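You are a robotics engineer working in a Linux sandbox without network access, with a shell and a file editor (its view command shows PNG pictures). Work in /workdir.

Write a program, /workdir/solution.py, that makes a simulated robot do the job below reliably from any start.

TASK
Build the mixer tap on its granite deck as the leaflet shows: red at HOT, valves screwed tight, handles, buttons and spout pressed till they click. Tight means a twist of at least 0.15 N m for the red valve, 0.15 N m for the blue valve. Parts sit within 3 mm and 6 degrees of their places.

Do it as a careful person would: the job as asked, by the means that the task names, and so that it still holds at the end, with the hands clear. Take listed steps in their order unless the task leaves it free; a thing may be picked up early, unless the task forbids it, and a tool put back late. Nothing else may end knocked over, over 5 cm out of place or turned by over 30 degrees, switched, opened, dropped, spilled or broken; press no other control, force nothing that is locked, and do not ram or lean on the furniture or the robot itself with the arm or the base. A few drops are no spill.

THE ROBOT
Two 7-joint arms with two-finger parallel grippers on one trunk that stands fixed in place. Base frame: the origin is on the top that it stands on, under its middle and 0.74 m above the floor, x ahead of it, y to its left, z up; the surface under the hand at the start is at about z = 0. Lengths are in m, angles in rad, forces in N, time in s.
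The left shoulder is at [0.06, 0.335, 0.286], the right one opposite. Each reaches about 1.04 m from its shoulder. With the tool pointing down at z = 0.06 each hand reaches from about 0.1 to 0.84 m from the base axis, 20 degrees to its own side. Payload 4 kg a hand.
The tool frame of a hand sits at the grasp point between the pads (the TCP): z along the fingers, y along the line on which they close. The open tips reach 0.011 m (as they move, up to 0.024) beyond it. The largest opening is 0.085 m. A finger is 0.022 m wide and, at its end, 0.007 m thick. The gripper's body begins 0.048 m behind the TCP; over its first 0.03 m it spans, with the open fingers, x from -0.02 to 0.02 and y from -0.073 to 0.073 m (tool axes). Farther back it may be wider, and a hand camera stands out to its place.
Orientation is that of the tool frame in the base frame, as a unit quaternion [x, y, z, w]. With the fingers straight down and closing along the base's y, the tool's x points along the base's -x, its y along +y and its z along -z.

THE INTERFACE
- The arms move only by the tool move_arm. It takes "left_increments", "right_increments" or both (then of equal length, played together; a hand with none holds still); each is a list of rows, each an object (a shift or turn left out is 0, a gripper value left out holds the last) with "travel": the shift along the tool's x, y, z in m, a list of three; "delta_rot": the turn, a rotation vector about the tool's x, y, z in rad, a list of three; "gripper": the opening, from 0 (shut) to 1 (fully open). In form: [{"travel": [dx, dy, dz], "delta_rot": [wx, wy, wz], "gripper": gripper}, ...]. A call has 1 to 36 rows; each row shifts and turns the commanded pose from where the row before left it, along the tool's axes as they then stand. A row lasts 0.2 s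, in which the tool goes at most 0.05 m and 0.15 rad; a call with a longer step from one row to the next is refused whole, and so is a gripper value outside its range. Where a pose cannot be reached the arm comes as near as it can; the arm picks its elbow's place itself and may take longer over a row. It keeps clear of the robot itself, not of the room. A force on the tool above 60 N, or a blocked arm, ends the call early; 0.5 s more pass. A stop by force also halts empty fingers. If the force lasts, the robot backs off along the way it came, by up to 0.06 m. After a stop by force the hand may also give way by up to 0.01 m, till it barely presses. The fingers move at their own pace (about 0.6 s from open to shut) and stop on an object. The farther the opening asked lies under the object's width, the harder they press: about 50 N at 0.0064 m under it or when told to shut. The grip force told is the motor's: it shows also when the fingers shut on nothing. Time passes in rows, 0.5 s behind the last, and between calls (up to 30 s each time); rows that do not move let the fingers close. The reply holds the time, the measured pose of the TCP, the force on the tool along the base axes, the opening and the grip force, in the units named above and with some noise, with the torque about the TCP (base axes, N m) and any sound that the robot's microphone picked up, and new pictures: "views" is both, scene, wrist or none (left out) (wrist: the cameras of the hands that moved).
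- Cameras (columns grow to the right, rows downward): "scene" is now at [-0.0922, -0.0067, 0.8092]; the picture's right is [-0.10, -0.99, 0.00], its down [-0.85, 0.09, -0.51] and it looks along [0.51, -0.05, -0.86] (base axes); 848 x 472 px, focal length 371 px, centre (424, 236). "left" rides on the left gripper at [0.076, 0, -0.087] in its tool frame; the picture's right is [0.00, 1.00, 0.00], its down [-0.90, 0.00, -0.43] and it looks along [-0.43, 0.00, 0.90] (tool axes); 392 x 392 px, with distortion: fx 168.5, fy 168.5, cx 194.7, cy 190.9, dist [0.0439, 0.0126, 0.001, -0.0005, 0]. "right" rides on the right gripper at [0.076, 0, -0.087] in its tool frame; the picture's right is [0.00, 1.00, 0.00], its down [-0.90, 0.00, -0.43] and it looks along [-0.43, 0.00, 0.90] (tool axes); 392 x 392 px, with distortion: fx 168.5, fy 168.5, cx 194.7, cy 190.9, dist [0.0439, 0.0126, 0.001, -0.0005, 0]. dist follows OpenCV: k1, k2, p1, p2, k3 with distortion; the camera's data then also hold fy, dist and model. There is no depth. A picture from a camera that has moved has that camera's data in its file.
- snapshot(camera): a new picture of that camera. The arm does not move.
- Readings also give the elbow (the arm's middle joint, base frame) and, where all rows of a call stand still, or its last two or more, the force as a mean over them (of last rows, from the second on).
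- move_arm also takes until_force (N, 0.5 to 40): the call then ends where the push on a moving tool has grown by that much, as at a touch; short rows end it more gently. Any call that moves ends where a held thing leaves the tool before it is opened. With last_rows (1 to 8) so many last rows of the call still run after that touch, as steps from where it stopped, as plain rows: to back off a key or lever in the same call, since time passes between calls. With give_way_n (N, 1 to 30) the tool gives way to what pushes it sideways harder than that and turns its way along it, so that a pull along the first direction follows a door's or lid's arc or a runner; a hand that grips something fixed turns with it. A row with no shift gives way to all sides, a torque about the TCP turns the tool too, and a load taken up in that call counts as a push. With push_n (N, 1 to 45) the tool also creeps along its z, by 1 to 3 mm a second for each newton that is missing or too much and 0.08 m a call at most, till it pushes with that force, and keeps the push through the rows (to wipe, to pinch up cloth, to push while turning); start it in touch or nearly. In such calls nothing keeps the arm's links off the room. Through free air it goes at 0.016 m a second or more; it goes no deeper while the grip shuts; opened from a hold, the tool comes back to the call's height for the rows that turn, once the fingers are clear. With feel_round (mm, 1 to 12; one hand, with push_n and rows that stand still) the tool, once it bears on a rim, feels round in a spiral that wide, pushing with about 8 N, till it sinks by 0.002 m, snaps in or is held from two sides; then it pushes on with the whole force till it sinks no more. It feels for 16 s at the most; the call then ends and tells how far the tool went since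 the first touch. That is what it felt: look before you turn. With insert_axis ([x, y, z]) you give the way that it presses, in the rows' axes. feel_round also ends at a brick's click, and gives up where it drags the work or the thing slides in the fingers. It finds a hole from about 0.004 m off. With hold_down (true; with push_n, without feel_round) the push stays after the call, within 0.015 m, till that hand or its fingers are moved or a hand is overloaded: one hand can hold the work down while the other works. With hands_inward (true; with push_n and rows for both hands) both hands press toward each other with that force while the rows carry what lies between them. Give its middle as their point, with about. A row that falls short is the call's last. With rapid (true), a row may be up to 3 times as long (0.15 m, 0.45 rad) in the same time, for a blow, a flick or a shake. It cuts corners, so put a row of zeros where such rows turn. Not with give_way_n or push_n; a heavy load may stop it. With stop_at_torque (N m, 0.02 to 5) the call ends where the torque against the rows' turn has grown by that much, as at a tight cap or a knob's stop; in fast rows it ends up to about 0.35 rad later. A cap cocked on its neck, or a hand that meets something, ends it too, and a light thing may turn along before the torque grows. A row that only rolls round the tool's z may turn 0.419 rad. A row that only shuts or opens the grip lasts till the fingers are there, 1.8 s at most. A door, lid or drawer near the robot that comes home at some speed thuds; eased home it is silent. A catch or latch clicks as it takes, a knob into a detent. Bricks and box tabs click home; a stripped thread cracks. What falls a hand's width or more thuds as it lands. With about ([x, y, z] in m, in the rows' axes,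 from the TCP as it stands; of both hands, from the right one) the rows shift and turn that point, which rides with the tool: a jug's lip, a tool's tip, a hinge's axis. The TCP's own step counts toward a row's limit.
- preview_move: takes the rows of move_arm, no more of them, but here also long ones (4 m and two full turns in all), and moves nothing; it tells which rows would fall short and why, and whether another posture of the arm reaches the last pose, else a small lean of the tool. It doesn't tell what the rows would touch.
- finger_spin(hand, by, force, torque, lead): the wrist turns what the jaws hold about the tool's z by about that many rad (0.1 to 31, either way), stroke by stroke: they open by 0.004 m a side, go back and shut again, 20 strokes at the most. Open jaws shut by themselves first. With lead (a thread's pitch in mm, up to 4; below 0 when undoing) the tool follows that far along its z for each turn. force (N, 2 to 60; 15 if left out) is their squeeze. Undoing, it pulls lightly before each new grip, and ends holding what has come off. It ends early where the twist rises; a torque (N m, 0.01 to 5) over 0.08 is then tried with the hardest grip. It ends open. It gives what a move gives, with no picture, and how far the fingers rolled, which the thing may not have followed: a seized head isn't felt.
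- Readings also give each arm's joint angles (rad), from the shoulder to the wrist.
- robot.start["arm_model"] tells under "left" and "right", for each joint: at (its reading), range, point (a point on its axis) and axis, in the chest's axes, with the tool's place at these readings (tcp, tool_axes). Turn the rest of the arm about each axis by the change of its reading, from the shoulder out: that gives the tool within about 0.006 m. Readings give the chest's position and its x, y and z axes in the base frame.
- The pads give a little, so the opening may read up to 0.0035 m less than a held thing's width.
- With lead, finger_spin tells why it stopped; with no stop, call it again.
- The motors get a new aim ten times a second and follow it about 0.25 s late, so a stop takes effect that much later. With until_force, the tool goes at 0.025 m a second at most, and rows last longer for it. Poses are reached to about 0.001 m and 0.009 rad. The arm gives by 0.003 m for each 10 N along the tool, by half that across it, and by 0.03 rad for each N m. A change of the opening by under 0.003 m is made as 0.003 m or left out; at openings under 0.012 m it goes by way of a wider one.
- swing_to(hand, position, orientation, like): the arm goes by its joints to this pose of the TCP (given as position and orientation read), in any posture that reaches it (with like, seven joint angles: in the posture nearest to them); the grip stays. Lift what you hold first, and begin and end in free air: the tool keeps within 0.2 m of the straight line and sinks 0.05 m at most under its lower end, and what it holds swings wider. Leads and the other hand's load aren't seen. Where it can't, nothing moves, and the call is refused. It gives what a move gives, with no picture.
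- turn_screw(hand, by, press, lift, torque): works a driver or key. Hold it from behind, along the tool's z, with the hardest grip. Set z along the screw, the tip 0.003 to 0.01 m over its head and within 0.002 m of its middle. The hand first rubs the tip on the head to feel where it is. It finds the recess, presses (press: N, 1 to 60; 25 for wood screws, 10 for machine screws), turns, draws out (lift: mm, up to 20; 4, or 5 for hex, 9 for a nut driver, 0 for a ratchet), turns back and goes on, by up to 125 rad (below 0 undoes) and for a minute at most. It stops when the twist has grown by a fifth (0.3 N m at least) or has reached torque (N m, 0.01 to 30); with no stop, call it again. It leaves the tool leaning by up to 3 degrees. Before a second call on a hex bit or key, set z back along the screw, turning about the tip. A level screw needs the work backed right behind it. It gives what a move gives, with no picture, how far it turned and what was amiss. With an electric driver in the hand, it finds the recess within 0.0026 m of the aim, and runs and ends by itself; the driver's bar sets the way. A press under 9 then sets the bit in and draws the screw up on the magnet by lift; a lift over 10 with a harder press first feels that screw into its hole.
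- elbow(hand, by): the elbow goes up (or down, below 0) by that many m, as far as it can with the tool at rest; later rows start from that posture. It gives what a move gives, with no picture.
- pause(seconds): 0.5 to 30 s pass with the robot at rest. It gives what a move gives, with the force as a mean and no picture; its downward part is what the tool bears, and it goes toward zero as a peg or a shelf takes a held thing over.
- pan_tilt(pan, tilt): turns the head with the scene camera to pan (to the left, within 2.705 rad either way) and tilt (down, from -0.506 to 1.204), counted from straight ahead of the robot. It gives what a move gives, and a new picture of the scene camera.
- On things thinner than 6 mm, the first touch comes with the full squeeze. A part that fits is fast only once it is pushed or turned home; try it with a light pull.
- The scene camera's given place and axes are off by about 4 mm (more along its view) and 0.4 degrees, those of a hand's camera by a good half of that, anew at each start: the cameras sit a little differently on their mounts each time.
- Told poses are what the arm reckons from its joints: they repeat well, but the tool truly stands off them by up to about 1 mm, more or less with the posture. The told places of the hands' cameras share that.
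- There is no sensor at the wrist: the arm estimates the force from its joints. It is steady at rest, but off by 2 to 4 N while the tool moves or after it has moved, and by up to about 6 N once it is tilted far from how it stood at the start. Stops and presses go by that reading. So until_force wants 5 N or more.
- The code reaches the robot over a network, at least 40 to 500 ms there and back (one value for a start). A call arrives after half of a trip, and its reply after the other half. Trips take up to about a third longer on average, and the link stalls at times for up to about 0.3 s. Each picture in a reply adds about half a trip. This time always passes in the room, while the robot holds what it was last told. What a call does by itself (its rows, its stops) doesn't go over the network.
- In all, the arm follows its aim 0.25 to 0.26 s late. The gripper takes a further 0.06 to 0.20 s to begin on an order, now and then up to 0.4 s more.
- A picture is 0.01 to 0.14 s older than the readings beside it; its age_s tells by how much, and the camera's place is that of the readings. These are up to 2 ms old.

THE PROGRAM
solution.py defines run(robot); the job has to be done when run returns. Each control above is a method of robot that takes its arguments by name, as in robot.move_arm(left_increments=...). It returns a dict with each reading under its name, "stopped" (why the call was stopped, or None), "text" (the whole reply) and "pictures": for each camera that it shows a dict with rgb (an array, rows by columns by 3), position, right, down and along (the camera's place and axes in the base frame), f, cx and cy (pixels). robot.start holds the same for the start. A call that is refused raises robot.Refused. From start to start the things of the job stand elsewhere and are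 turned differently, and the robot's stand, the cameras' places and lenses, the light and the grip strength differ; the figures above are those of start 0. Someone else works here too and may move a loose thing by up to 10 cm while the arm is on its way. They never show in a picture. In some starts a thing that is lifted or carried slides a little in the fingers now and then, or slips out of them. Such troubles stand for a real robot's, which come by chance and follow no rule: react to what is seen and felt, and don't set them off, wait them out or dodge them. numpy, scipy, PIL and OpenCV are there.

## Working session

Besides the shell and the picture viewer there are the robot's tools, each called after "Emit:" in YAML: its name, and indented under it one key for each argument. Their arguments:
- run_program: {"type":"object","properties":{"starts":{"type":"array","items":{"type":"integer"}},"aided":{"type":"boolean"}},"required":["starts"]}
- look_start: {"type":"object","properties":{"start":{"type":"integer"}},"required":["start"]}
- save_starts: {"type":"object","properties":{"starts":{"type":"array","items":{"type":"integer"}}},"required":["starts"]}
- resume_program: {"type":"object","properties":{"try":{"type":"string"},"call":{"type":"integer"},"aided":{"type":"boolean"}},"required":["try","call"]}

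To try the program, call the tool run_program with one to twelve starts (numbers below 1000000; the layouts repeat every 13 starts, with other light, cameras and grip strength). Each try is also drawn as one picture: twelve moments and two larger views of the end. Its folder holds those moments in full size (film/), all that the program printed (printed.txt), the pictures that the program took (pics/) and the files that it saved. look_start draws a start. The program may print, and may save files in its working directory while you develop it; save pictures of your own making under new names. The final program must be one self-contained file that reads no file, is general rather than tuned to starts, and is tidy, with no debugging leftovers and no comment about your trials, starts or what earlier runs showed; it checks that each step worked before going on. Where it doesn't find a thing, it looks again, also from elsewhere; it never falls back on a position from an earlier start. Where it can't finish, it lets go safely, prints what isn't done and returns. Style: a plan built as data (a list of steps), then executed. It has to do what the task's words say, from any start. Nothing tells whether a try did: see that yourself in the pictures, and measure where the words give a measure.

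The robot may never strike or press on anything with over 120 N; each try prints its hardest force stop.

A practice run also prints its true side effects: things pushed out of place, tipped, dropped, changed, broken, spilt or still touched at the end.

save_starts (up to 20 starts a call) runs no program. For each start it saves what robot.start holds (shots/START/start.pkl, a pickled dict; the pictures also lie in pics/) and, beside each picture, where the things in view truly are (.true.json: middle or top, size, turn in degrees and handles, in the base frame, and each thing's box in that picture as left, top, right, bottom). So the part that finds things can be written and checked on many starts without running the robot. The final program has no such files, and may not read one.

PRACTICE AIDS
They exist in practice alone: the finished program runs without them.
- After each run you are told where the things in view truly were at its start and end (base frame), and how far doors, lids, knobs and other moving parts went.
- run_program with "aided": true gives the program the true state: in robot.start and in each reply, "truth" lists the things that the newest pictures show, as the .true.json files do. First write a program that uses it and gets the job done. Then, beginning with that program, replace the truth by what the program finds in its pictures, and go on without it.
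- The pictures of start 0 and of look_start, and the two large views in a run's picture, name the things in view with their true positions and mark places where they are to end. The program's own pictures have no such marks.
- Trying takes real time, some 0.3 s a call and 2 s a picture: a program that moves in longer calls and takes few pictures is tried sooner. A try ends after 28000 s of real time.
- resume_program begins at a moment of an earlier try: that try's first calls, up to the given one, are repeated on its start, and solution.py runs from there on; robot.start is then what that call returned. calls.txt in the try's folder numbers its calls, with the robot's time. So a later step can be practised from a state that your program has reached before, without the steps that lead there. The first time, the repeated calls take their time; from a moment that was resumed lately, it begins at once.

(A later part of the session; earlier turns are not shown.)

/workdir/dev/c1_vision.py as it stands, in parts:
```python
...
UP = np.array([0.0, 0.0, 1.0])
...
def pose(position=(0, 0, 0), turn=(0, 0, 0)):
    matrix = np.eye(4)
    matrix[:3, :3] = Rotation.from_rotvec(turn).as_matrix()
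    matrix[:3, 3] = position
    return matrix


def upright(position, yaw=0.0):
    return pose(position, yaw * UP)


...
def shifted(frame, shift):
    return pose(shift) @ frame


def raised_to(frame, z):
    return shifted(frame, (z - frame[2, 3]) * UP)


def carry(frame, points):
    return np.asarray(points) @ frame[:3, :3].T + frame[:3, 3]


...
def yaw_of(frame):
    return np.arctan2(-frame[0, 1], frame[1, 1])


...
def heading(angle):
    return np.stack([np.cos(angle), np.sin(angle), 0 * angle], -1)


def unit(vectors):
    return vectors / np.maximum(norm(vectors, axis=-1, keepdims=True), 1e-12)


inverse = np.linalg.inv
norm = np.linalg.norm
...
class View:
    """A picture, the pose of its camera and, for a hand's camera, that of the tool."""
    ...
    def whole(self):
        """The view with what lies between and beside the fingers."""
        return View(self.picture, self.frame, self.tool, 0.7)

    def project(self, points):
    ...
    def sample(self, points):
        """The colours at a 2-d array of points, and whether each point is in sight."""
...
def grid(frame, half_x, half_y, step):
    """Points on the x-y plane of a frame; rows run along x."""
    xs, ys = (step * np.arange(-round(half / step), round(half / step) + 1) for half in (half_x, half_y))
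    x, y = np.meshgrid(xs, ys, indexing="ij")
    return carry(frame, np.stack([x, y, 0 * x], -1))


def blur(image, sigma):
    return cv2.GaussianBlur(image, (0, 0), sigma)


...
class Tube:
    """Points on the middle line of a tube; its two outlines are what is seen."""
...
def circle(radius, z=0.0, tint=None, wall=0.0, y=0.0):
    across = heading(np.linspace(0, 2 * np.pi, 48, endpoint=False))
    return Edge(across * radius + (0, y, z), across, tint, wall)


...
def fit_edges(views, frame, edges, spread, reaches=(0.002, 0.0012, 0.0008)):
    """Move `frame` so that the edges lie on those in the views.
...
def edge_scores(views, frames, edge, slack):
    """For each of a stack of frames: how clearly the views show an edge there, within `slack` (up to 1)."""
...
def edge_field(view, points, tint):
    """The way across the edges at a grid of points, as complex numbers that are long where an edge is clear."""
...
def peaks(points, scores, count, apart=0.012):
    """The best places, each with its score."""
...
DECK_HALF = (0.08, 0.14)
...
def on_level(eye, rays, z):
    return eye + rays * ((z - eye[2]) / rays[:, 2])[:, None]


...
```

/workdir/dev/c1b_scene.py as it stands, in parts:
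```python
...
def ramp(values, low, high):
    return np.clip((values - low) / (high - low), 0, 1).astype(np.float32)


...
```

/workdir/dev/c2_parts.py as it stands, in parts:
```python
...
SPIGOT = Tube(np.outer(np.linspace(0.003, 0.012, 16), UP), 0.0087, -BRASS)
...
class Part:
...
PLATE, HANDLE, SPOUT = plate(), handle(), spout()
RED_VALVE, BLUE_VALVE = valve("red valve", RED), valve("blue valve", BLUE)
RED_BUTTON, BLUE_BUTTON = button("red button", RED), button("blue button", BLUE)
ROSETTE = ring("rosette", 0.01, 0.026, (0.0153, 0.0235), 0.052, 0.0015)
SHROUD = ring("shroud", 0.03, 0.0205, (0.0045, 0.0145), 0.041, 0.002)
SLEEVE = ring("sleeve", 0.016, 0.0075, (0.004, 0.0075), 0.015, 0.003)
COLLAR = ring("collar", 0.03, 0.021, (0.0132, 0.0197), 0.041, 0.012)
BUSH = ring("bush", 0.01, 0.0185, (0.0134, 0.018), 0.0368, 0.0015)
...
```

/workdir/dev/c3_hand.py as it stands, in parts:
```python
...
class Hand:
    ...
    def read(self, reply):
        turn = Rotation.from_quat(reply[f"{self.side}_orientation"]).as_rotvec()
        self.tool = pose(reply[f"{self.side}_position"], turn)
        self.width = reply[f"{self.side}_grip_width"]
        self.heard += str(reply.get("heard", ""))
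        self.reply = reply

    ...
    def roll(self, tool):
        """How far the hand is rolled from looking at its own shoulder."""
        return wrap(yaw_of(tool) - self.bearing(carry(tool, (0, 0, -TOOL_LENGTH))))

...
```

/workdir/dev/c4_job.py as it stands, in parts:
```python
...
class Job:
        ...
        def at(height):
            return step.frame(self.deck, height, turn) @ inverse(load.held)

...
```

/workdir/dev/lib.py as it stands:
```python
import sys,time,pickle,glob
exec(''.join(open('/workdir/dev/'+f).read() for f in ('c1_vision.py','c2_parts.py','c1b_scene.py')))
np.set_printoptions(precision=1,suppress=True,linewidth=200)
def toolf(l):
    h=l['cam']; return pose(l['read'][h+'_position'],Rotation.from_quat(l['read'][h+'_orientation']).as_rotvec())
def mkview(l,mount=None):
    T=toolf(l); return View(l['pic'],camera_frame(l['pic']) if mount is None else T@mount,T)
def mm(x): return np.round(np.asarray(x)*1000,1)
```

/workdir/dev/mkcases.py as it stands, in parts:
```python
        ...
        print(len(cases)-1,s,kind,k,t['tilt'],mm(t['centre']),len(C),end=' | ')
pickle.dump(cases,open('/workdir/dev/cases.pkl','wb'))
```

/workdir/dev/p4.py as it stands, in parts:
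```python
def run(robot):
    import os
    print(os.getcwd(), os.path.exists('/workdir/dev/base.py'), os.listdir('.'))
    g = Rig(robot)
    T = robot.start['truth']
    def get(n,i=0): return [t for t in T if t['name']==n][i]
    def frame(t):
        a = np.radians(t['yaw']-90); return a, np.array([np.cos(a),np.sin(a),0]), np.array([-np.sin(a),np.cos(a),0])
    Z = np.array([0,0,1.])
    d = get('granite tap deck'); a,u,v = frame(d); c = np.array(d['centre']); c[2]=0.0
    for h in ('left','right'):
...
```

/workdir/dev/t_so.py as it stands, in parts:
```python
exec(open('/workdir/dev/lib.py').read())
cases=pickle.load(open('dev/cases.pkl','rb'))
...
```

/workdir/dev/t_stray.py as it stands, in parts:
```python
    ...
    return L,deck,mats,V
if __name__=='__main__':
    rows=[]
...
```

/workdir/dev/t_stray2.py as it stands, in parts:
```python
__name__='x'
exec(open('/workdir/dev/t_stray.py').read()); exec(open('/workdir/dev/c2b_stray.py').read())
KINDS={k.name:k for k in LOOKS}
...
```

View /tmp/c3.png

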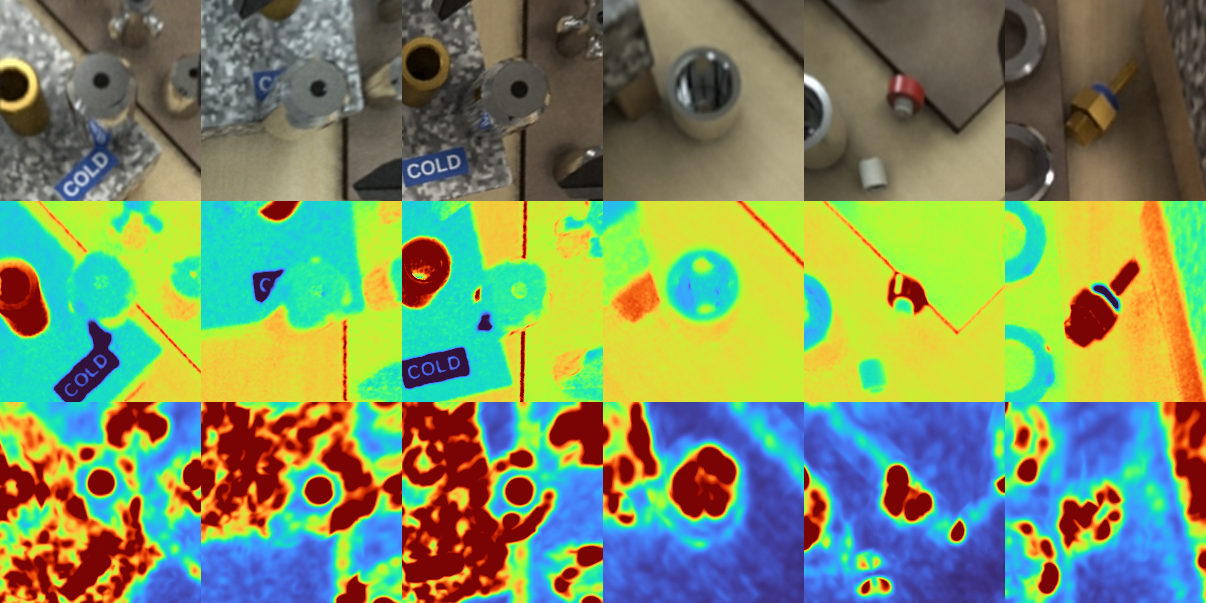

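```bash
cd /workdir && cp dev/c2b_stray.py dev/old_stray.py && cat > dev/c2b_stray.py <<'EOF'


# ----------------------------------------------------------------------------------------------
# Parts that have fallen: their edges are tried in each pose that they may rest in
# ----------------------------------------------------------------------------------------------

class Turned:
    """The creases and outlines of a shape turned on a lathe, as far as it doesn't hide them itself."""
    tint = None

    def __init__(self, *profile):
        """The profile is a line of (radius, z), in mm, that runs up the outside."""
        self.solid = cv2.fillPoly(np.zeros((240, 110), np.uint8), [np.int32(np.multiply(profile, 4))], 1)
        self.solid = cv2.erode(self.solid, np.ones((3, 3)))
        profile = np.divide(profile, 1000)
        self.creases = np.vstack([heading(np.arange(0, 2 * np.pi, 0.0025 / r)) * r + z * UP for r, z in profile if r])
        self.walls = np.array([(r, z) for (r, low), (upper, high) in zip(profile, profile[1:]) if r == upper
                               for z in np.arange(low + 0.001, high, 0.002)])

    def seen_from(self, eye):
        eye, (radii, heights) = eye.ravel(), np.vstack([self.walls] * 2).T
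        aside = np.arccos(np.minimum(radii / norm(eye[:2]), 1)) * np.repeat((1, -1), len(self.walls))
        walls = heading(np.arctan2(eye[1], eye[0]) + aside) * radii[:, None] + np.outer(heights, UP)
        points = np.vstack([self.creases, walls])
        along = np.vstack([np.cross(UP, self.creases), 0 * walls + UP])
        rays = points[:, None] + unit(eye - points)[:, None] * np.geomspace(0.0015, 0.05, 24)[:, None]
        cells = np.float32([norm(rays[..., :2], axis=2), rays[..., 2]]) * 4000
        in_sight = ~cv2.remap(self.solid, *cells, cv2.INTER_NEAREST).any(1)
        across = unit(np.cross(along, eye - points))[in_sight]
        return points[in_sight], across, across


@dataclass
class Balls:
    middles: np.ndarray
    radius: float
    tint = None

    def seen_from(self, eye):
        sight = unit(eye.ravel() - self.middles)
        side = unit(np.cross(sight, UP))
        across = np.vstack([np.cos(angle) * side + np.sin(angle) * np.cross(sight, side) for angle in np.arange(12) * np.pi / 6])
        return np.tile(self.middles, (12, 1)) + self.radius * across, across, across


def rests(*tilts, spins=(0,)):
    """Turns that tilt a part by so many degrees toward all sides."""
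    return [upright((0, 0, 0), yaw) @ pose(turn=(0, tilt, 0)) @ upright((0, 0, 0), spin)
            for tilt in np.radians(tilts) for spin in np.radians(spins)
            for yaw in np.linspace(0, 2 * np.pi, round(30 * np.sin(tilt)) or 1, endpoint=False)]


VALVE_BODY = [Turned((0, 0), (8.5, 0), (8.5, 8), (13.8, 8), (13.8, 22.5), (10.7, 22.5), (10.7, 28), (3.8, 28), (3.8, 56), (0, 56))]
BUTTON_BODY = [Turned((0, 0), (5, 0), (5, 5), (10.7, 5), (10.7, 14.5), (0, 15.5))]
LOOKS = {
    RED_VALVE: (VALVE_BODY, rests(0, 25, 65, 80, 95, 110)),
    BLUE_VALVE: (VALVE_BODY, rests(0, 25, 65, 80, 95, 110)),
    RED_BUTTON: (BUTTON_BODY, rests(0, 45, 90, 135, 180)),
    BLUE_BUTTON: (BUTTON_BODY, rests(0, 45, 90, 135, 180)),
    ROSETTE: ([Turned((15.3, 0), (26, 0), (26, 7), (23.5, 10), (15.3, 10))], rests(0, 16, 164, 180)),
    SHROUD: ([Turned((15.3, 0), (20.5, 0), (20.5, 26), (14.5, 30), (4.5, 30), (4.5, 26), (15.3, 26))], rests(0, 18, 90, 162, 180)),
    SLEEVE: ([Turned((4, 0), (7.5, 0), (7.5, 16), (4, 16))], rests(0, 45, 90)),
    HANDLE: ([Turned((0, 20), (8.5, 20), (8.5, 0), (13.3, 0), (13.3, 33), (6, 33), (6, 28), (0, 28)),
              Balls(heading(np.arange(4) * np.pi / 2) * 0.0238 + 0.028 * UP, 0.0055)],
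             rests(0, 15, 168, 180, spins=range(0, 90, 15)) + rests(67, 80, spins=[45])),
    COLLAR: ([Turned((13.2, 0), (24, 0), (24, 5), (20.5, 9), (20.5, 30), (13.2, 30))], rests(0, 18, 90, 160, 180)),
    BUSH: ([Turned((13.4, 0), (18.5, 0), (18.5, 10), (13.4, 10))], rests(0, 20)),
    SPOUT: ([SPOUT.marks, SPIGOT], rests(80, 95, spins=(90, -90))),
}
SIGHT_LEVEL = 0.018


def sketch(view, frame, edges, level, step):
    """The edges of a part at `frame` as a view shows them on a level grid round the origin `level`."""
    eye = carry(inverse(frame), view.eye)
    points, across = (np.vstack(rows) for rows in list(zip(*(edge.seen_from(eye) for edge in edges)))[:2])
    along = np.cross(across, eye - points)
    here, ahead = (on_level(view.eye, carry(frame, each) - view.eye, level[2]) - level for each in (points, points + along / 100))
    cells = np.round(here[:, :2] / step).astype(int)
    size = abs(cells).max(0)
    kernel = np.zeros(2 * size + 1, complex)
    np.add.at(kernel, tuple((size - cells).T), -(unit(ahead - here) @ (1, -1j, 0)) ** 2)
    return kernel, len(cells)


def resting_guesses(views, spot, half, kind, levels, step=0.001):
    """The best place near a spot for each pose that a part may rest in."""
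    edges, turns = LOOKS[kind]
    middle = np.array([*spot[:2], levels[0] + SIGHT_LEVEL])
    points = grid(pose(middle), half, half, step)
    fields = [edge_field(view, points, None)[0] for view in views]
    for turn in turns:
        body = carry(turn, np.vstack([edge.seen_from(eye)[0] for edge in edges for eye in turn[2, :3] * [[1], [-1]] + 0.01]))
        frame = shifted(turn, middle - (*body.mean(0)[:2], body[:, 2].min() + SIGHT_LEVEL))
        kernels, counts = zip(*(sketch(view, frame, edges, middle, step) for view in views))
        fits = [blur(fftconvolve(field, kernel, "same").real, 1) for field, kernel in zip(fields, kernels)]
        best = []
        for level in levels:
            rise = level - levels[0]
            total = sum(np.roll(fit, np.round(rise / step * (middle - view.eye)[:2] / (middle - view.eye)[2]).astype(int), (0, 1))
                        for view, fit in zip(views, fits)) / sum(counts)
            point, score = next(peaks(points, total, 1))
            best.append(Part(kind, shifted(frame, point - middle + rise * UP), score))
        yield max(best, key=lambda part: part.score)
EOF
cat > dev/t_m.py <<'EOF'
exec(open('/workdir/dev/lib.py').read()); exec(open('/workdir/dev/c2b_stray.py').read())
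cases=pickle.load(open('/workdir/dev/cases.pkl','rb'))
KINDS={k.name:k for k in LOOKS}
def tilt(f): return round(np.degrees(np.arccos(np.clip(f[2,2],-1,1))))
def mid(p): return carry(p.frame,(0.042 if p.kind is SPOUT else 0,0,p.kind.height/2))
def one(i):
    c=cases[i]; k=KINDS[c['kind']]; t=c['t']; ce=np.array(t['centre']); t0=time.time()
    views=[View(*v).whole() for v in c['close']]
    levels=(0.073,0.083) if ce[2]>0.075 else (0,0.009,0.018,0.03)
    G=sorted(resting_guesses(views,ce+(0.005,-0.004,0),0.12 if k is SPOUT else 0.055,k,levels),key=lambda p:-p.score)
    G=[g for g in G if norm(mid(g)[:2]-ce[:2])<0.03]
    if not G: return f'{i} none'
    R=[]
    E=LOOKS[k][0]
    for g in G[:10]+[g for g in G[10:] if abs(g.frame[2,2])>0.999][:3]:
        free=0 if abs(g.frame[2,2])>0.999 else 0.12
        f=fit_edges(views,g.frame,E,(0.002,0.002,0.002,free,free,0.1 if len(E)>1 else 0),(0.003,0.002,0.0012))
        sc=np.mean([edge_scores(views,f.frame[None],e,0.001)[0] for e in E])
        R.append((sc,f.support,g.score,Part(k,f.frame)))
    R.sort(key=lambda r:-r[0]); p=R[0][3]; a=p.frame[:3,2]
    o=next((q for q in R if q[3].frame[:3,2]@a<0.7),(0,0,0,p))
    return f"{i} {k.name} true {t['tilt']} coarse {tilt(G[0].frame)} {G[0].score:.2f} got {tilt(p.frame)} {mm(mid(p)-ce)} sc {R[0][0]:.2f} sup {R[0][1]:.2f} | 2nd {tilt(o[3].frame)} {o[0]:.2f} {o[1]:.2f} | {time.time()-t0:.0f}s"
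if __name__=='__main__':
    from multiprocessing import Pool
    cv2.setNumThreads(1)
    for r in Pool(2).imap(one,[int(a) for a in sys.argv[1:]] or range(len(cases))): print(r)
EOF
OMP_NUM_THREADS=1 OPENBLAS_NUM_THREADS=1 python3 dev/t_m.py
```

```text
0 red valve true 79 coarse 80 0.39 got 84 [ 0.6  0.7 -1.3] sc 0.36 sup 0.31 | 2nd 84 0.00 0.00 | 2s
1 blue valve true 0 coarse 0 0.56 got 0 [0.5 0.9 0.6] sc 0.54 sup 0.38 | 2nd 0 0.00 0.00 | 2s
2 rosette true 15 coarse 16 0.51 got 15 [-0.3  0.1 -0.8] sc 0.52 sup 0.53 | 2nd 164 0.42 0.33 | 1s
3 shroud true 0 coarse 0 0.32 got 0 [-0.5  0.8 -0.7] sc 0.33 sup 0.33 | 2nd 180 0.25 0.36 | 1s
4 sleeve true 0 coarse 0 0.65 got 0 [-0.2 -0.2 -1. ] sc 0.79 sup 0.69 | 2nd 88 0.35 0.35 | 1s
5 sleeve true 0 coarse 0 0.65 got 0 [-0.2  0.5 -1.1] sc 0.76 sup 0.71 | 2nd 90 0.38 0.32 | 0s
6 cross handle true 67 coarse 67 0.18 got 66 [-17.8  -4.   16.8] sc 0.14 sup 0.26 | 2nd 69 0.11 0.28 | 3s
7 blue button true 90 coarse 0 0.47 got 88 [-0.3  0.2  0.1] sc 0.52 sup 0.45 | 2nd 40 0.45 0.35 | 1s
8 collar true 0 coarse 0 0.42 got 0 [ 1.1  0.6 -0.6] sc 0.44 sup 0.28 | 2nd 160 0.25 0.26 | 1s
9 red valve true 0 coarse 0 0.54 got 0 [0.3 0.2 1.2] sc 0.55 sup 0.42 | 2nd 0 0.00 0.00 | 2s
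10 blue valve true 0 coarse 0 0.58 got 0 [-0.2 -0.2  1.4] sc 0.55 sup 0.43 | 2nd 0 0.00 0.00 | 2s
11 shroud true 0 coarse 0 0.53 got 0 [-1.   1.3 -0.9] sc 0.45 sup 0.36 | 2nd 162 0.32 0.24 | 1s
12 shroud true 0 coarse 0 0.49 got 0 [-0.7  0.5 -0.9] sc 0.46 sup 0.39 | 2nd 180 0.32 0.38 | 1s
13 sleeve true 0 coarse 0 0.67 got 0 [-0.5  1.3 -0.8] sc 0.80 sup 0.65 | 2nd 90 0.42 0.29 | 0s
14 sleeve true 0 coarse 0 0.66 got 0 [-0.2  0.6 -1. ] sc 0.77 sup 0.72 | 2nd 88 0.36 0.35 | 0s
15 cross handle true 67 coarse 67 0.23 got 66 [-0.3  0.4 -0.8] sc 0.21 sup 0.33 | 2nd 65 0.12 0.27 | 3s
16 cross handle true 67 coarse 80 0.22 got 80 [ 2.1  1.3 -2.6] sc 0.16 sup 0.24 | 2nd 0 0.11 0.24 | 2s
17 blue button true 180 coarse 0 0.64 got 180 [1.  0.7 0.8] sc 0.66 sup 0.45 | 2nd 0 0.64 0.47 | 1s
18 collar true 0 coarse 0 0.53 got 0 [0.1 0.1 0.2] sc 0.55 sup 0.43 | 2nd 180 0.19 0.25 | 1s
19 spout true 95 coarse 80 0.62 got 79 [ -4.8  -6.1 -11.5] sc 0.43 sup 0.23 | 2nd 79 0.00 0.00 | 6s
20 red valve true 0 coarse 0 0.53 got 0 [-0.4 -0.4  0.3] sc 0.55 sup 0.46 | 2nd 0 0.00 0.00 | 2s
21 blue valve true 28 coarse 25 0.51 got 28 [ 0.1 -1.2 -0.6] sc 0.45 sup 0.40 | 2nd 30 0.22 0.27 | 2s
22 rosette true 20 coarse 16 0.59 got 20 [ 0.5 -0.5 -1.1] sc 0.67 sup 0.61 | 2nd 164 0.53 0.39 | 1s
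23 shroud true 0 coarse 0 0.36 got 0 [-0.5  0.7 -0.3] sc 0.34 sup 0.34 | 2nd 180 0.23 0.37 | 1s
24 cross handle true 170 coarse 0 0.20 got 167 [-0.9  1.9 -1.4] sc 0.17 sup 0.31 | 2nd 16 0.13 0.25 | 2s
25 red button true 0 coarse 0 0.62 got 0 [-0.7  0.6  0.1] sc 0.67 sup 0.48 | 2nd 180 0.48 0.33 | 1s
26 blue button true 0 coarse 0 0.78 got 0 [ 0.1  0.6 -1. ] sc 0.72 sup 0.45 | 2nd 180 0.50 0.30 | 1s
27 collar true 0 coarse 0 0.48 got 0 [-0.1  0.4 -0.6] sc 0.59 sup 0.46 | 2nd 180 0.25 0.28 | 1s
28 spout true 80 coarse 80 0.55 got 77 [-0.6 -0.4 -3.3] sc 0.39 sup 0.30 | 2nd 77 0.00 0.00 | 4s
29 red valve true 63 coarse 65 0.30 got 62 [-0.9 -1.2  0.4] sc 0.40 sup 0.40 | 2nd 65 0.15 0.26 | 1s
30 blue valve true 90 coarse 95 0.32 got 92 [-0.1 -0.4 -0. ] sc 0.42 sup 0.38 | 2nd 87 0.19 0.26 | 1s
31 shroud true 0 coarse 162 0.34 got 5 [-26.9  13.6  -2.2] sc 0.37 sup 0.24 | 2nd 175 0.35 0.35 | 1s
32 shroud true 0 coarse 0 0.34 got 0 [ 0.1  0.5 -1.2] sc 0.35 sup 0.38 | 2nd 180 0.25 0.34 | 1s
33 sleeve true 0 coarse 0 0.67 got 0 [-0.2  0.5 -1.6] sc 0.84 sup 0.59 | 2nd 88 0.43 0.36 | 1s
34 red valve true 0 coarse 0 0.55 got 0 [-0.4  1.3  9.2] sc 0.25 sup 0.18 | 2nd 0 0.00 0.00 | 1s
35 shroud true 180 coarse 0 0.46 got 0 [-0.3  0.4  4.6] sc 0.41 sup 0.42 | 2nd 180 0.41 0.42 | 1s
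36 sleeve true 90 coarse 90 0.48 got 93 [-0.5  0.3  0.2] sc 0.54 sup 0.50 | 2nd 88 0.52 0.52 | 1s
37 sleeve true 0 coarse 0 0.66 got 0 [-0.4  0.3  0. ] sc 0.77 sup 0.68 | 2nd 87 0.32 0.32 | 1s
38 cross handle true 76 coarse 80 0.21 got 77 [-0.8  0.4 -0. ] sc 0.19 sup 0.35 | 2nd 70 0.13 0.25 | 2s
39 cross handle true 0 coarse 0 0.32 got 0 [-0.1  0.2 -1.3] sc 0.35 sup 0.33 | 2nd 169 0.18 0.23 | 2s
40 red button true 88 coarse 90 0.40 got 93 [-0.3  0.3 -0.1] sc 0.44 sup 0.43 | 2nd 85 0.39 0.46 | 1s
41 blue button true 0 coarse 45 0.35 got 41 [ -7.5  -8.4 -10.5] sc 0.32 sup 0.18 | 2nd 43 0.28 0.22 | 1s
42 collar true 0 coarse 0 0.47 got 0 [-0.3  0.2 -0.3] sc 0.58 sup 0.46 | 2nd 180 0.22 0.23 | 1s
```

```bash
cd /workdir && cat > dev/t_ov.py <<'EOF'
__name__='x'
exec(open('/workdir/dev/t_m.py').read())
rows=[]
for i in map(int,sys.argv[2:]):
    c=cases[i]; k=KINDS[c['kind']]; t=c['t']; ce=np.array(t['centre']); E=LOOKS[k][0]
    views=[View(*v).whole() for v in c['close']]
    G=[g for g in resting_guesses(views,ce,0.05,k,(0.073,) if ce[2]>0.075 else (0,0.009)) if norm(mid(g)-ce)<0.008 and abs(tilt(g.frame)-t['tilt'])<12]
    g=max(G,key=lambda g:g.score); f=fit_edges(views,g.frame,E,(0.002,0.002,0.001,0.05,0.05,0.1),(0.003,0.002,0.0012)).frame
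    row=[]
    for j,v in enumerate(views[:3]):
        u=v.project(ce); S=3.3;N=76
        im=cv2.resize(cv2.getRectSubPix(v.picture['rgb'],(N,N),(float(u[0]),float(u[1]))),None,fx=S,fy=S,interpolation=cv2.INTER_CUBIC)[...,::-1]
        im=np.clip(im*1.3,0,255).astype(np.uint8); ov=im.copy()
        for e in E:
            for p in (v.project(carry(f,e.seen_from(carry(inverse(f),v.eye))[0]))-u+N/2)*S: cv2.circle(ov,tuple(p.round().astype(int)),1,(0,255,0),-1)
        row+=[im,ov]
    rows.append(np.hstack(row))
cv2.imwrite(sys.argv[1],np.vstack(rows))
EOF
python3 dev/t_ov.py /tmp/c4.png 15 16 24 39 35 12
```

```text
(no output)
```

View /tmp/c4.png

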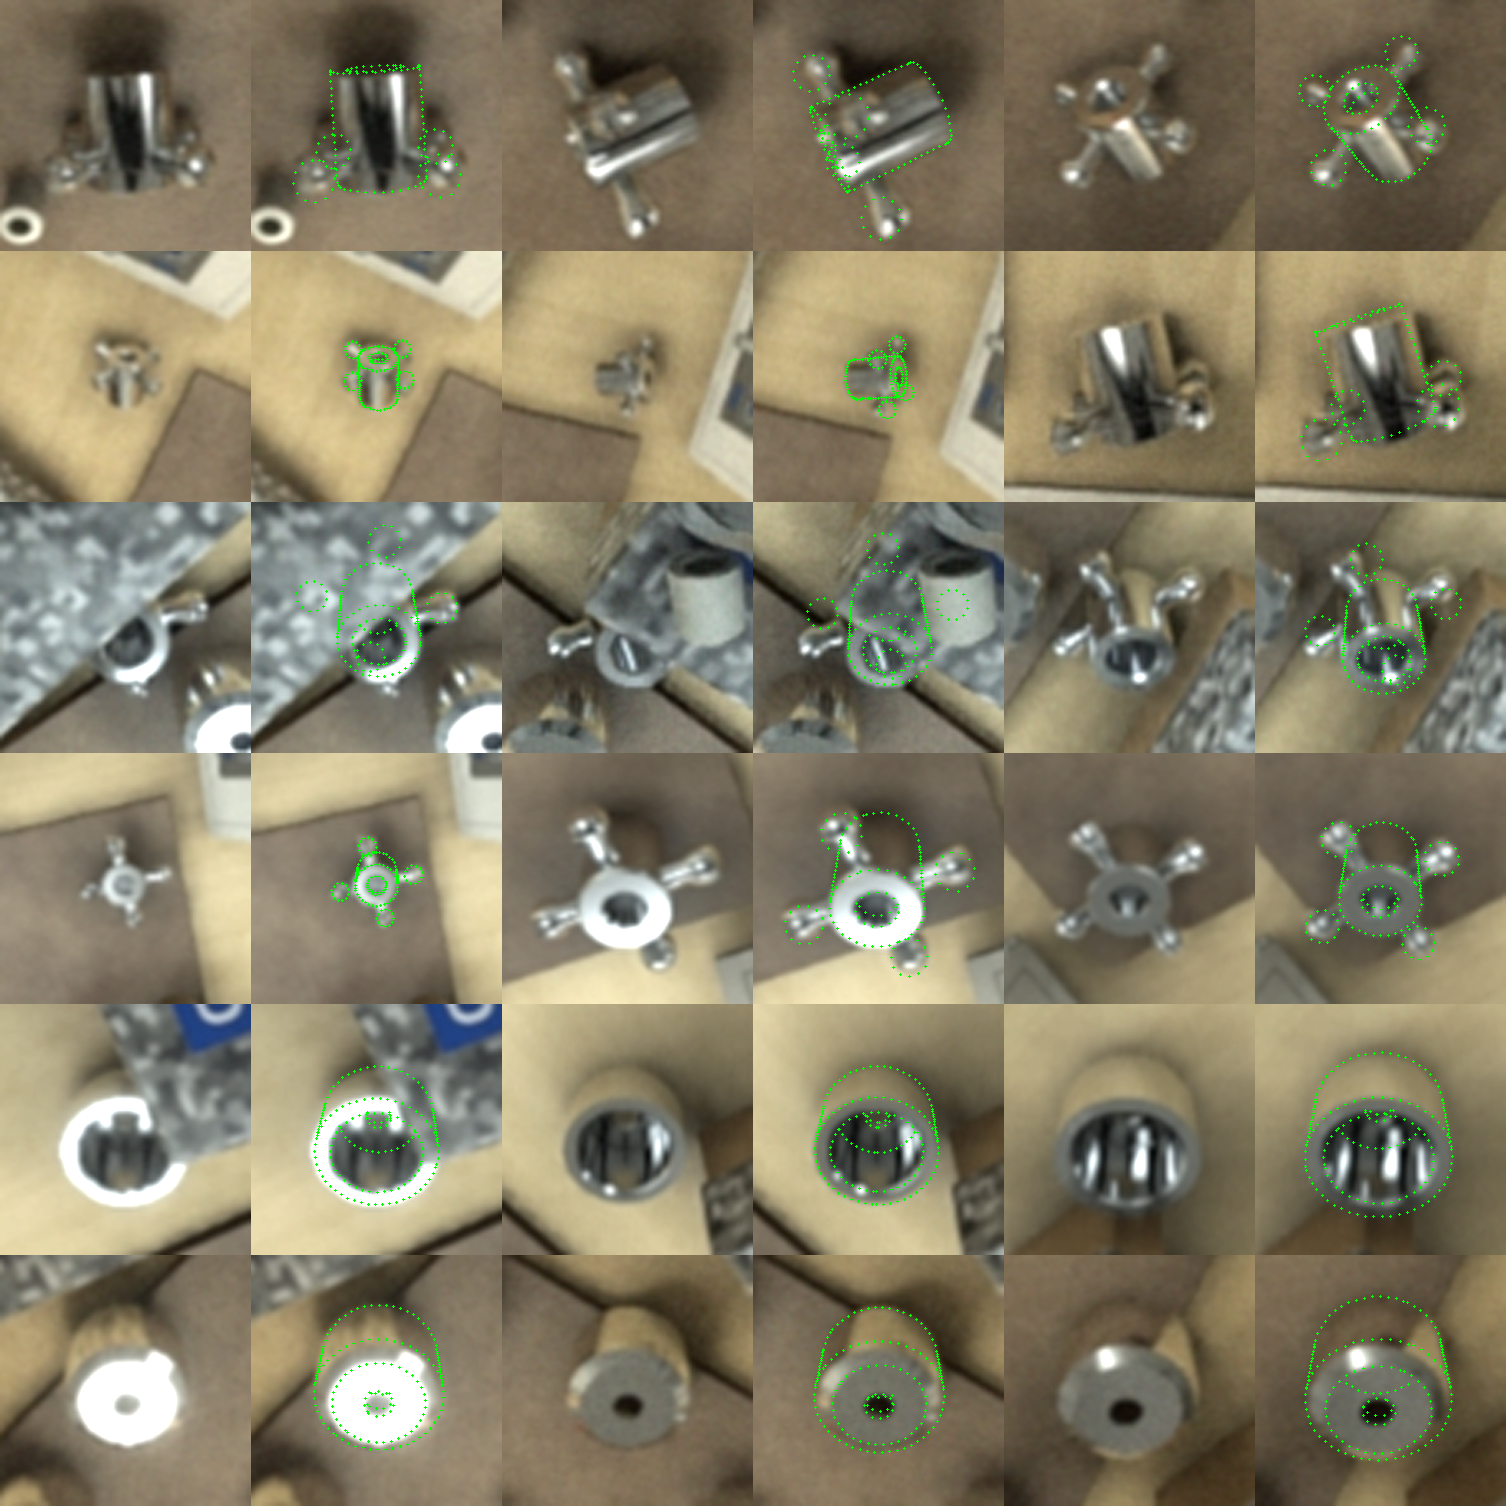

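```bash
cd /workdir && cat > dev/t_pf.py <<'EOF'
__name__='x'
exec(open('/workdir/dev/t_m.py').read())
import collections
by=collections.defaultdict(list)
for i,c in enumerate(cases):
    k=KINDS[c['kind']]; t=c['t']; ce=np.array(t['centre']); E=LOOKS[k][0]
    if k is SPOUT: continue
    views=[View(*v).whole() for v in c['close']]
    G=[g for g in resting_guesses(views,ce,0.05,k,(0.073,) if ce[2]>0.075 else (0,0.009)) if norm(mid(g)-ce)<0.006 and abs(tilt(g.frame)-t['tilt'])<12]
    if not G: continue
    g=max(G,key=lambda g:g.score); f=fit_edges(views,g.frame,E,(0.002,0.002,0.001,0.05,0.05,0.1),(0.003,0.002,0.0012)).frame
    f=shifted(f,(0,0,(ce-mid(Part(k,f)))[2]))
    by[k.name.split()[-1]].append((views,f,E[0],t['tilt']))
class One:
    tint=None
    def __init__(s,T,r,z): s.T=T; s.c=heading(np.linspace(0,2*np.pi,40))*r+z*UP
    def seen_from(s,eye):
        eye=eye.ravel(); p=s.c
        rays = p[:, None] + unit(eye - p)[:, None] * np.geomspace(0.004, 0.05, 24)[:, None]
        ok=~cv2.remap(s.T.solid,*(np.float32([norm(rays[..., :2], axis=2), rays[..., 2]]) * 4000),cv2.INTER_NEAREST).any(1); ok[0]=True
        a=unit(np.cross(np.cross(UP,p),eye-p))[ok]; return p[ok],a,a
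def strength(views,f,e):
    out=[]
    for v in views:
        p,a,_=e.seen_from(carry(inverse(f),v.eye)); A,s1=v.sample(carry(f,p+a*0.0005)[None]); B,s2=v.sample(carry(f,p-a*0.0005)[None])
        out+=list((abs(np.sqrt(A.clip(0))-np.sqrt(B.clip(0))).mean(2))[s1&s2])
    return np.mean(out) if out else 0
for name,L in by.items():
    T=L[0][2]; pr=np.unique(np.round(np.c_[norm(T.creases[:,:2],axis=1),T.creases[:,2]],5),axis=0)
    for r,z in pr:
        sub=[l for l in L if (l[3]>50 if z<0.002 and r<0.02 else True)] or L
        S={(dr,dz):np.mean([strength(v,f,One(T,r+dr/1000,z+dz/1000)) for v,f,_,_ in sub]) for dr in np.arange(-2,2.1,0.5) for dz in ((0,) if z<0.001 else (-2,-1,0,1))}
        b=max(S,key=S.get); print(name,mm([r,z]),'->',mm([r,z])+b,round(S[b],2),round(S[0,0],2),len(sub),end=' | ')
    print()
L=by['handle']
S={(R,z,r):np.mean([strength(v,f,Balls(heading(np.arange(4)*np.pi/2)*R/1000+z/1000*UP,r/1000)) for v,f,_,_ in L]) for R in (23,24,25,26) for z in (26,27,28,29) for r in (3.5,4,4.5,5,5.5)}
print(sorted(S,key=S.get)[-4:])
EOF
python3 dev/t_pf.py
```

```text
valve [ 3.8 28. ] -> [ 1.8 26. ] 1.4 1.05 6 | valve [ 3.8 56. ] -> [ 3.3 56. ] 1.57 1.28 6 | valve [8.5 0. ] -> [8.5 0. ] 0.79 0.79 2 | valve [8.5 8. ] -> [10.5  9. ] 0.58 0.24 6 | valve [10.7 22.5] -> [ 9.7 22.5] 1.43 0.97 6 | valve [10.7 28. ] -> [10.7 28. ] 0.97 0.97 6 | valve [13.8  8. ] -> [12.3  9. ] 1.02 0.61 6 | valve [13.8 22.5] -> [12.8 22.5] 1.08 0.94 6 | 
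rosette [15.3  0. ] -> [15.3  0. ] 1.22 1.22 2 | rosette [15.3 10. ] -> [14.8  9. ] 1.45 1.23 2 | rosette [23.5 10. ] -> [23.5  9. ] 1.51 1.24 2 | rosette [26.  0.] -> [26.  0.] 0.53 0.53 2 | rosette [26.  7.] -> [24.  8.] 1.08 0.83 2 | 
shroud [ 4.5 26. ] -> [ 6.5 26. ] 2.12 0.95 6 | shroud [ 4.5 30. ] -> [ 4. 29.] 2.34 2.16 6 | shroud [14.5 30. ] -> [15. 29.] 0.97 0.79 6 | shroud [15.3  0. ] -> [15.3  0. ] 1.32 1.32 1 | shroud [15.3 26. ] -> [13.3 26. ] 1.07 0.46 6 | shroud [20.5  0. ] -> [21.  0.] 0.5 0.47 6 | shroud [20.5 26. ] -> [19. 26.] 0.86 0.5 6 | 
sleeve [4. 0.] -> [6. 0.] 1.03 0.76 1 | sleeve [ 4. 16.] -> [ 4. 15.] 2.97 2.81 7 | sleeve [7.5 0. ] -> [6.5 0. ] 1.06 0.95 1 | sleeve [ 7.5 16. ] -> [ 7.5 15. ] 1.85 1.57 7 | 
handle [ 6. 28.] -> [ 8. 29.] 1.07 0.5 6 | handle [ 6. 33.] -> [ 6. 33.] 0.85 0.85 6 | handle [8.5 0. ] -> [8.5 0. ] 0.82 0.82 5 | handle [ 8.5 20. ] -> [10. 21.] 0.58 0.52 6 | handle [13.3  0. ] -> [13.3  0. ] 0.61 0.61 5 | handle [13.3 33. ] -> [13.3 32. ] 0.61 0.59 6 | 
button [5. 0.] -> [5.5 0. ] 1.08 1.01 3 | button [5. 5.] -> [6. 5.] 0.96 0.76 5 | button [10.7  5. ] -> [10.2  5. ] 0.79 0.76 5 | button [10.7 14.5] -> [10.2 14.5] 0.92 0.85 5 | 
collar [13.2  0. ] -> [13.2  0. ] 1.09 1.09 4 | collar [13.2 30. ] -> [13.2 30. ] 2.37 2.37 4 | collar [20.5  9. ] -> [19.  7.] 0.89 0.7 4 | collar [20.5 30. ] -> [20. 29.] 1.12 0.9 4 | collar [24.  0.] -> [22.5  0. ] 1.1 0.59 4 | collar [24.  5.] -> [24.  4.] 0.83 0.75 4 | 
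[(24, 26, 4), (23, 26, 4), (24, 26, 3.5), (24, 27, 3.5)]
```

```bash
cd /workdir && python3 - <<'EOF'
import re
p='dev/c2b_stray.py'; s=open(p).read()
s=s.replace("heading(np.arange(0, 2 * np.pi, 0.0025 / r)) * r + z * UP for r, z in profile if r])","circle(r, z).points for r, z in profile if r])")
s=s.replace("np.arange(low + 0.001, high, 0.002)","np.arange(low + 0.001, high, 0.0015)")
a=s.index('VALVE_BODY'); b=s.index('SIGHT_LEVEL =')
s=s[:a]+'''VALVE_BODY = [Turned((0, 0), (8.5, 0), (8.5, 8), (13.3, 8), (13.3, 22.5), (10.7, 22.5), (10.7, 28), (3.5, 28), (3.5, 56), (0, 56))]
BUTTON_BODY = [Turned((0, 0), (5.3, 0), (5.3, 5), (10.4, 5), (10.4, 14.5), (0, 15.5))]
SPOKES = heading(np.arange(4) * np.pi / 2)
LOOKS = {
    RED_VALVE: (VALVE_BODY, rests(0, 25, 65, 80, 95, 110)),
    BLUE_VALVE: (VALVE_BODY, rests(0, 25, 65, 80, 95, 110)),
    RED_BUTTON: (BUTTON_BODY, rests(0, 45, 90, 135, 180)),
    BLUE_BUTTON: (BUTTON_BODY, rests(0, 45, 90, 135, 180)),
    ROSETTE: ([Turned((15, 0), (26, 0), (26, 6), (23.5, 9.5), (15, 9.5))], rests(0, 16, 164, 180)),
    SHROUD: ([Turned((15.8, 0), (20.5, 0), (20.5, 24.5), (15, 29.5), (4.3, 29.5))], rests(0, 18, 90, 162, 180)),
    SLEEVE: ([Turned((4, 0), (7.5, 0), (7.5, 15.5), (4, 15.5))], rests(0, 45, 90)),
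    HANDLE: ([Turned((0, 20), (8.8, 0), (13.3, 0), (13.3, 32.5), (6, 32.5), (0, 26)),
              Balls(SPOKES * 0.024 + 0.0265 * UP, 0.0042),
              *(Tube(np.outer(np.linspace(0.015, 0.021, 5), spoke) + 0.0265 * UP, 0.0028) for spoke in SPOKES)],
             rests(0, 15, 168, 180, spins=range(0, 90, 15)) + rests(67, 80, spins=[45])),
    COLLAR: ([Turned((13.2, 0), (23.5, 0), (23.5, 4), (20.2, 8), (20.2, 29.5), (13.2, 29.5))], rests(0, 18, 90, 160, 180)),
    BUSH: ([Turned((13.4, 0), (18.5, 0), (18.5, 10), (13.4, 10))], rests(0, 20)),
    SPOUT: ([SPOUT.marks, SPIGOT], rests(80, 95, spins=(90, -90))),
}
'''+s[b:]
s=s.replace("for angle in np.arange(12) * np.pi / 6])","for angle in np.arange(16) * np.pi / 8])").replace("(12, 1))","(16, 1))")
open(p,'w').write(s)
p='dev/t_m.py'; s=open(p).read()
s=s.replace("        sc=np.mean([edge_scores(views,f.frame[None],e,0.001)[0] for e in E])\n","""        n=np.array([sum(len(e.seen_from(carry(inverse(f.frame),v.eye))[0]) for v in views) for e in E]); ss=np.array([edge_scores(views,f.frame[None],e,0.0008)[0] for e in E])
        sc=n@(ss-BASE)/48/len(views); f.support=n@ss/n.sum()
""").replace("def one","BASE=float(os.environ.get('BASE',0.15))\ndef one").replace("exec(open","import os\nexec(open",1)
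s=s.replace("G[:10]+","G[:14]+")
s=s.replace("""    return f"{i} {k.name} true""","""    if abs(tilt(p.frame)-t['tilt'])<9 and norm(mid(p)-ce)<0.004 and o[0]<0.8*R[0][0] and not sys.argv[1:]: return f'{i}:{R[0][0]:.2f}/{R[0][1]:.2f}'
    return f"\\n{i} {k.name} true""").replace(": print(r)",": print(r,end=' ')").replace('''t0:.0f}s"''','''t0:.0f}s\\n"''')
open(p,'w').write(s)
EOF
export OMP_NUM_THREADS=1 OPENBLAS_NUM_THREADS=1; python3 dev/t_m.py | grep -v '^ *$'
```

```text
0:1.10/0.34 1:2.28/0.55 2:1.41/0.51 3:1.42/0.48 4:2.01/0.83 5:1.94/0.81 
6 cross handle true 67 coarse 67 0.19 got 71 [ -9.5 -13.2   7.5] sc 0.14 sup 0.17 | 2nd 67 -0.06 0.14 | 4s
 7:1.06/0.53 8:1.43/0.46 9:2.47/0.59 10:2.48/0.59 11:1.69/0.55 12:1.70/0.55 13:2.02/0.83 14:1.94/0.81 15:0.67/0.27 16:0.32/0.21 17:1.81/0.67 18:1.93/0.58 
19 spout true 95 coarse 80 0.62 got 79 [ -4.8  -6.1 -11.5] sc 0.77 sup 0.42 | 2nd 79 0.00 0.00 | 4s
 20:2.46/0.59 21:1.87/0.47 22:1.93/0.64 23:1.51/0.51 24:0.44/0.23 25:0.93/0.67 
26 blue button true 0 coarse 0 0.77 got 0 [-0.1  0.8 -0.8] sc 0.94 sup 0.67 | 2nd 180 0.88 0.40 | 1s
 27:2.06/0.61 28:0.84/0.45 29:1.36/0.39 30:1.31/0.38 
31 shroud true 0 coarse 162 0.35 got 174 [-26.5  14.9  -6.4] sc 0.65 sup 0.34 | 2nd 87 0.24 0.22 | 1s
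 32:1.47/0.50 33:2.11/0.86 
34 red valve true 0 coarse 0 0.49 got 0 [-0.7  1.   6.4] sc 0.60 sup 0.26 | 2nd 0 0.00 0.00 | 2s
 35:1.06/0.44 
36 sleeve true 90 coarse 90 0.44 got 87 [-0.9  0.2  0.4] sc 1.09 sup 0.52 | 2nd 93 1.05 0.55 | 1s
 37:1.95/0.81 38:0.53/0.25 39:1.20/0.37 40:0.75/0.42 
41 blue button true 0 coarse 45 0.35 got 53 [ -3.  -11.   -7.8] sc 0.27 sup 0.28 | 2nd 45 0.21 0.25 | 1s
 42:1.85/0.56 
```

```bash
cd /workdir && cat > dev/t_c5.py <<'EOF'
__name__='x'
exec(open('/workdir/dev/t_m.py').read())
rows=[]
for i in map(int,sys.argv[2:]):
    c=cases[i]; ce=np.array(c['t']['centre']); row=[]
    for v in c['close']:
        v=View(*v); im=v.picture['rgb'][...,::-1].copy(); cv2.circle(im,tuple(v.project(ce).round().astype(int)),2,(0,255,0),-1); row.append(im[60:330,40:350])
    rows.append(np.hstack(row))
cv2.imwrite(sys.argv[1],np.vstack(rows))
EOF
python3 dev/t_c5.py /tmp/c5.png 6 31 19
```

```text
(no output)
```

View /tmp/c5.png

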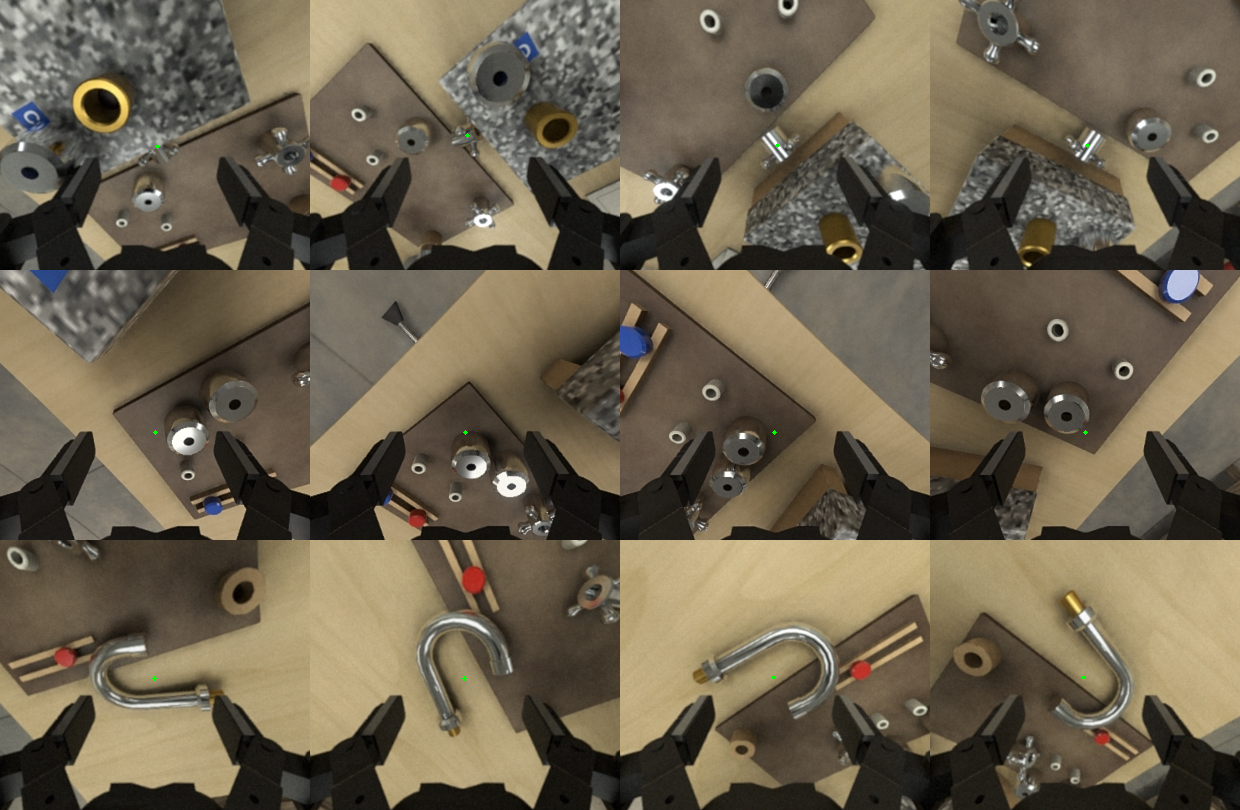

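```bash
cd /workdir && cat >> dev/c2b_stray.py <<'EOF'


def behind_deck(eye, points, deck):
    """Whether the deck stands between the eye and each point."""
    local, eye = carry(inverse(deck), points), carry(inverse(deck), eye)
    crossings = [eye + (local - eye) * ((z - eye[2]) / (local[..., 2:] - eye[2])) for z in (0, -0.02, -0.04)]
    return np.any([(abs(point[..., :2]) < np.add(DECK_HALF, 0.004)).all(-1) for point in crossings], 0) & (local[..., 2] < 0)


def odd_colour(view, points):
    """How far the colour at a grid of points differs from the browns of the bench and the mats, up to 1."""
    def warmth(colours):
        return np.log(np.maximum(colours[..., 0], 0) + 12) - np.log(np.maximum(colours[..., 2], 0) + 12)

    colours, seen = view.sample(points)
    warm = warmth(colours) - np.percentile(warmth(blur(view.rgb, 2)[20:210:4, ::4]), 70)
    return ramp(warm, -0.09, -0.19) + ramp(warm, 0.2, 0.4), seen


def odd_spots(views, area, half, deck, size, step=0.002):
    """Places in an area, and how clearly something of about a size stands out there."""
    points = grid(raised_to(area, SIGHT_LEVEL), *half, step)
    total = count = 0
    for view in views:
        odd, seen = odd_colour(view, points)
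        seen &= ~behind_deck(view.eye, points, deck)
        floor = cv2.morphologyEx(np.where(seen, odd, 0), cv2.MORPH_OPEN, np.ones((33, 33)))
        total, count = total + seen * (odd - floor), count + seen
    return points, blur(total / np.maximum(count, 1.5), size / 3 / step)
EOF
cat > dev/t_w.py <<'EOF'
__name__='x'
exec(open('/workdir/dev/t_m.py').read())
ims=[]
for i,c in enumerate(cases):
    k=KINDS[c['kind']]; t=c['t']; ce=np.array(t['centre']); views=[View(*v) for v in c['wide']]
    if ce[2]>0.075: continue
    cen=np.mean([v.eye for v in views],0); area=upright((cen[0],cen[1],0),yaw_of(c['deck']))
    P,S=odd_spots(views,area,(0.19,0.17),c['deck'],min(k.width,0.03))
    for u in c['things']:
        if 'deck' in u['name']: continue
        if 'plate' in u['name']: pts=np.array(u['centre'])+np.outer(np.linspace(-0.1,0.1,9),heading(np.radians(u['yaw']+0.0))); r=0.035
        else: pts=np.array([u['centre']]); r=max(u['size'][:2])/2+0.008
        for p in pts: S[norm((P-p)[...,:2],axis=2)<r]=0
    pk=list(peaks(P,S,8,0.035)); rank=next((j for j,(p,s) in enumerate(pk) if norm((p-ce)[:2])<(0.07 if k is SPOUT else 0.025)),None)
    print(i,k.name[-6:],t['tilt'],'rank',rank,'' if rank is None else round(pk[rank][1],2),end=' | ')
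    if rank is None or rank>1:
        im=cv2.applyColorMap((S.clip(0,1)*255).astype(np.uint8),cv2.COLORMAP_TURBO); col=np.mean([v.sample(P)[0]*v.sample(P)[1][...,None] for v in views],0).clip(0,255).astype(np.uint8)[...,::-1].copy()
        q=np.unravel_index(norm((P-ce)[...,:2],axis=2).argmin(),S.shape); cv2.circle(im,(int(q[1]),int(q[0])),9,(255,255,255),1); cv2.putText(col,str(i),(2,14),0,0.5,(0,255,0),1)
        ims.append(np.vstack([col,im]))
if ims: cv2.imwrite(sys.argv[1],np.hstack(ims[:9]))
EOF
python3 dev/t_w.py /tmp/c6.png
```

```text
0  valve 79 rank 0 0.79 | 1  valve 0 rank 0 0.62 | 2 osette 15 rank 1 0.55 | 4 sleeve 0 rank 1 0.65 | 5 sleeve 0 rank 1 0.7 | 6 handle 67 rank 0 0.69 | 7 button 90 rank 1 0.73 | 8 collar 0 rank None  | 9  valve 0 rank 5 0.72 | 10  valve 0 rank 0 0.63 | 11 shroud 0 rank 0 0.82 | 12 shroud 0 rank 1 0.81 | 13 sleeve 0 rank 1 0.65 | 14 sleeve 0 rank 2 0.62 | 15 handle 67 rank 0 0.76 | 16 handle 67 rank 5 0.63 | 17 button 180 rank None  | 18 collar 0 rank None  | 19 spout 95 rank 0 0.8 | 20  valve 0 rank 0 0.73 | 21  valve 28 rank 0 0.7 | 22 osette 20 rank 0 0.63 | 24 handle 170 rank 1 0.66 | 25 button 0 rank 2 0.54 | 26 button 0 rank 0 0.83 | 27 collar 0 rank 5 0.66 | 28 spout 80 rank 0 0.82 | 29  valve 63 rank 1 0.77 | 30  valve 90 rank 0 0.71 | 31 shroud 0 rank 0 0.86 | 33 sleeve 0 rank 1 0.62 | 34  valve 0 rank 5 0.52 | 35 shroud 180 rank 0 0.8 | 36 sleeve 90 rank None  | 37 sleeve 0 rank 0 0.71 | 38 handle 76 rank 1 0.66 | 39 handle 0 rank 0 0.83 | 40 button 88 rank None  | 41 button 0 rank None  | 42 collar 0 rank 6 0.58 | 
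```

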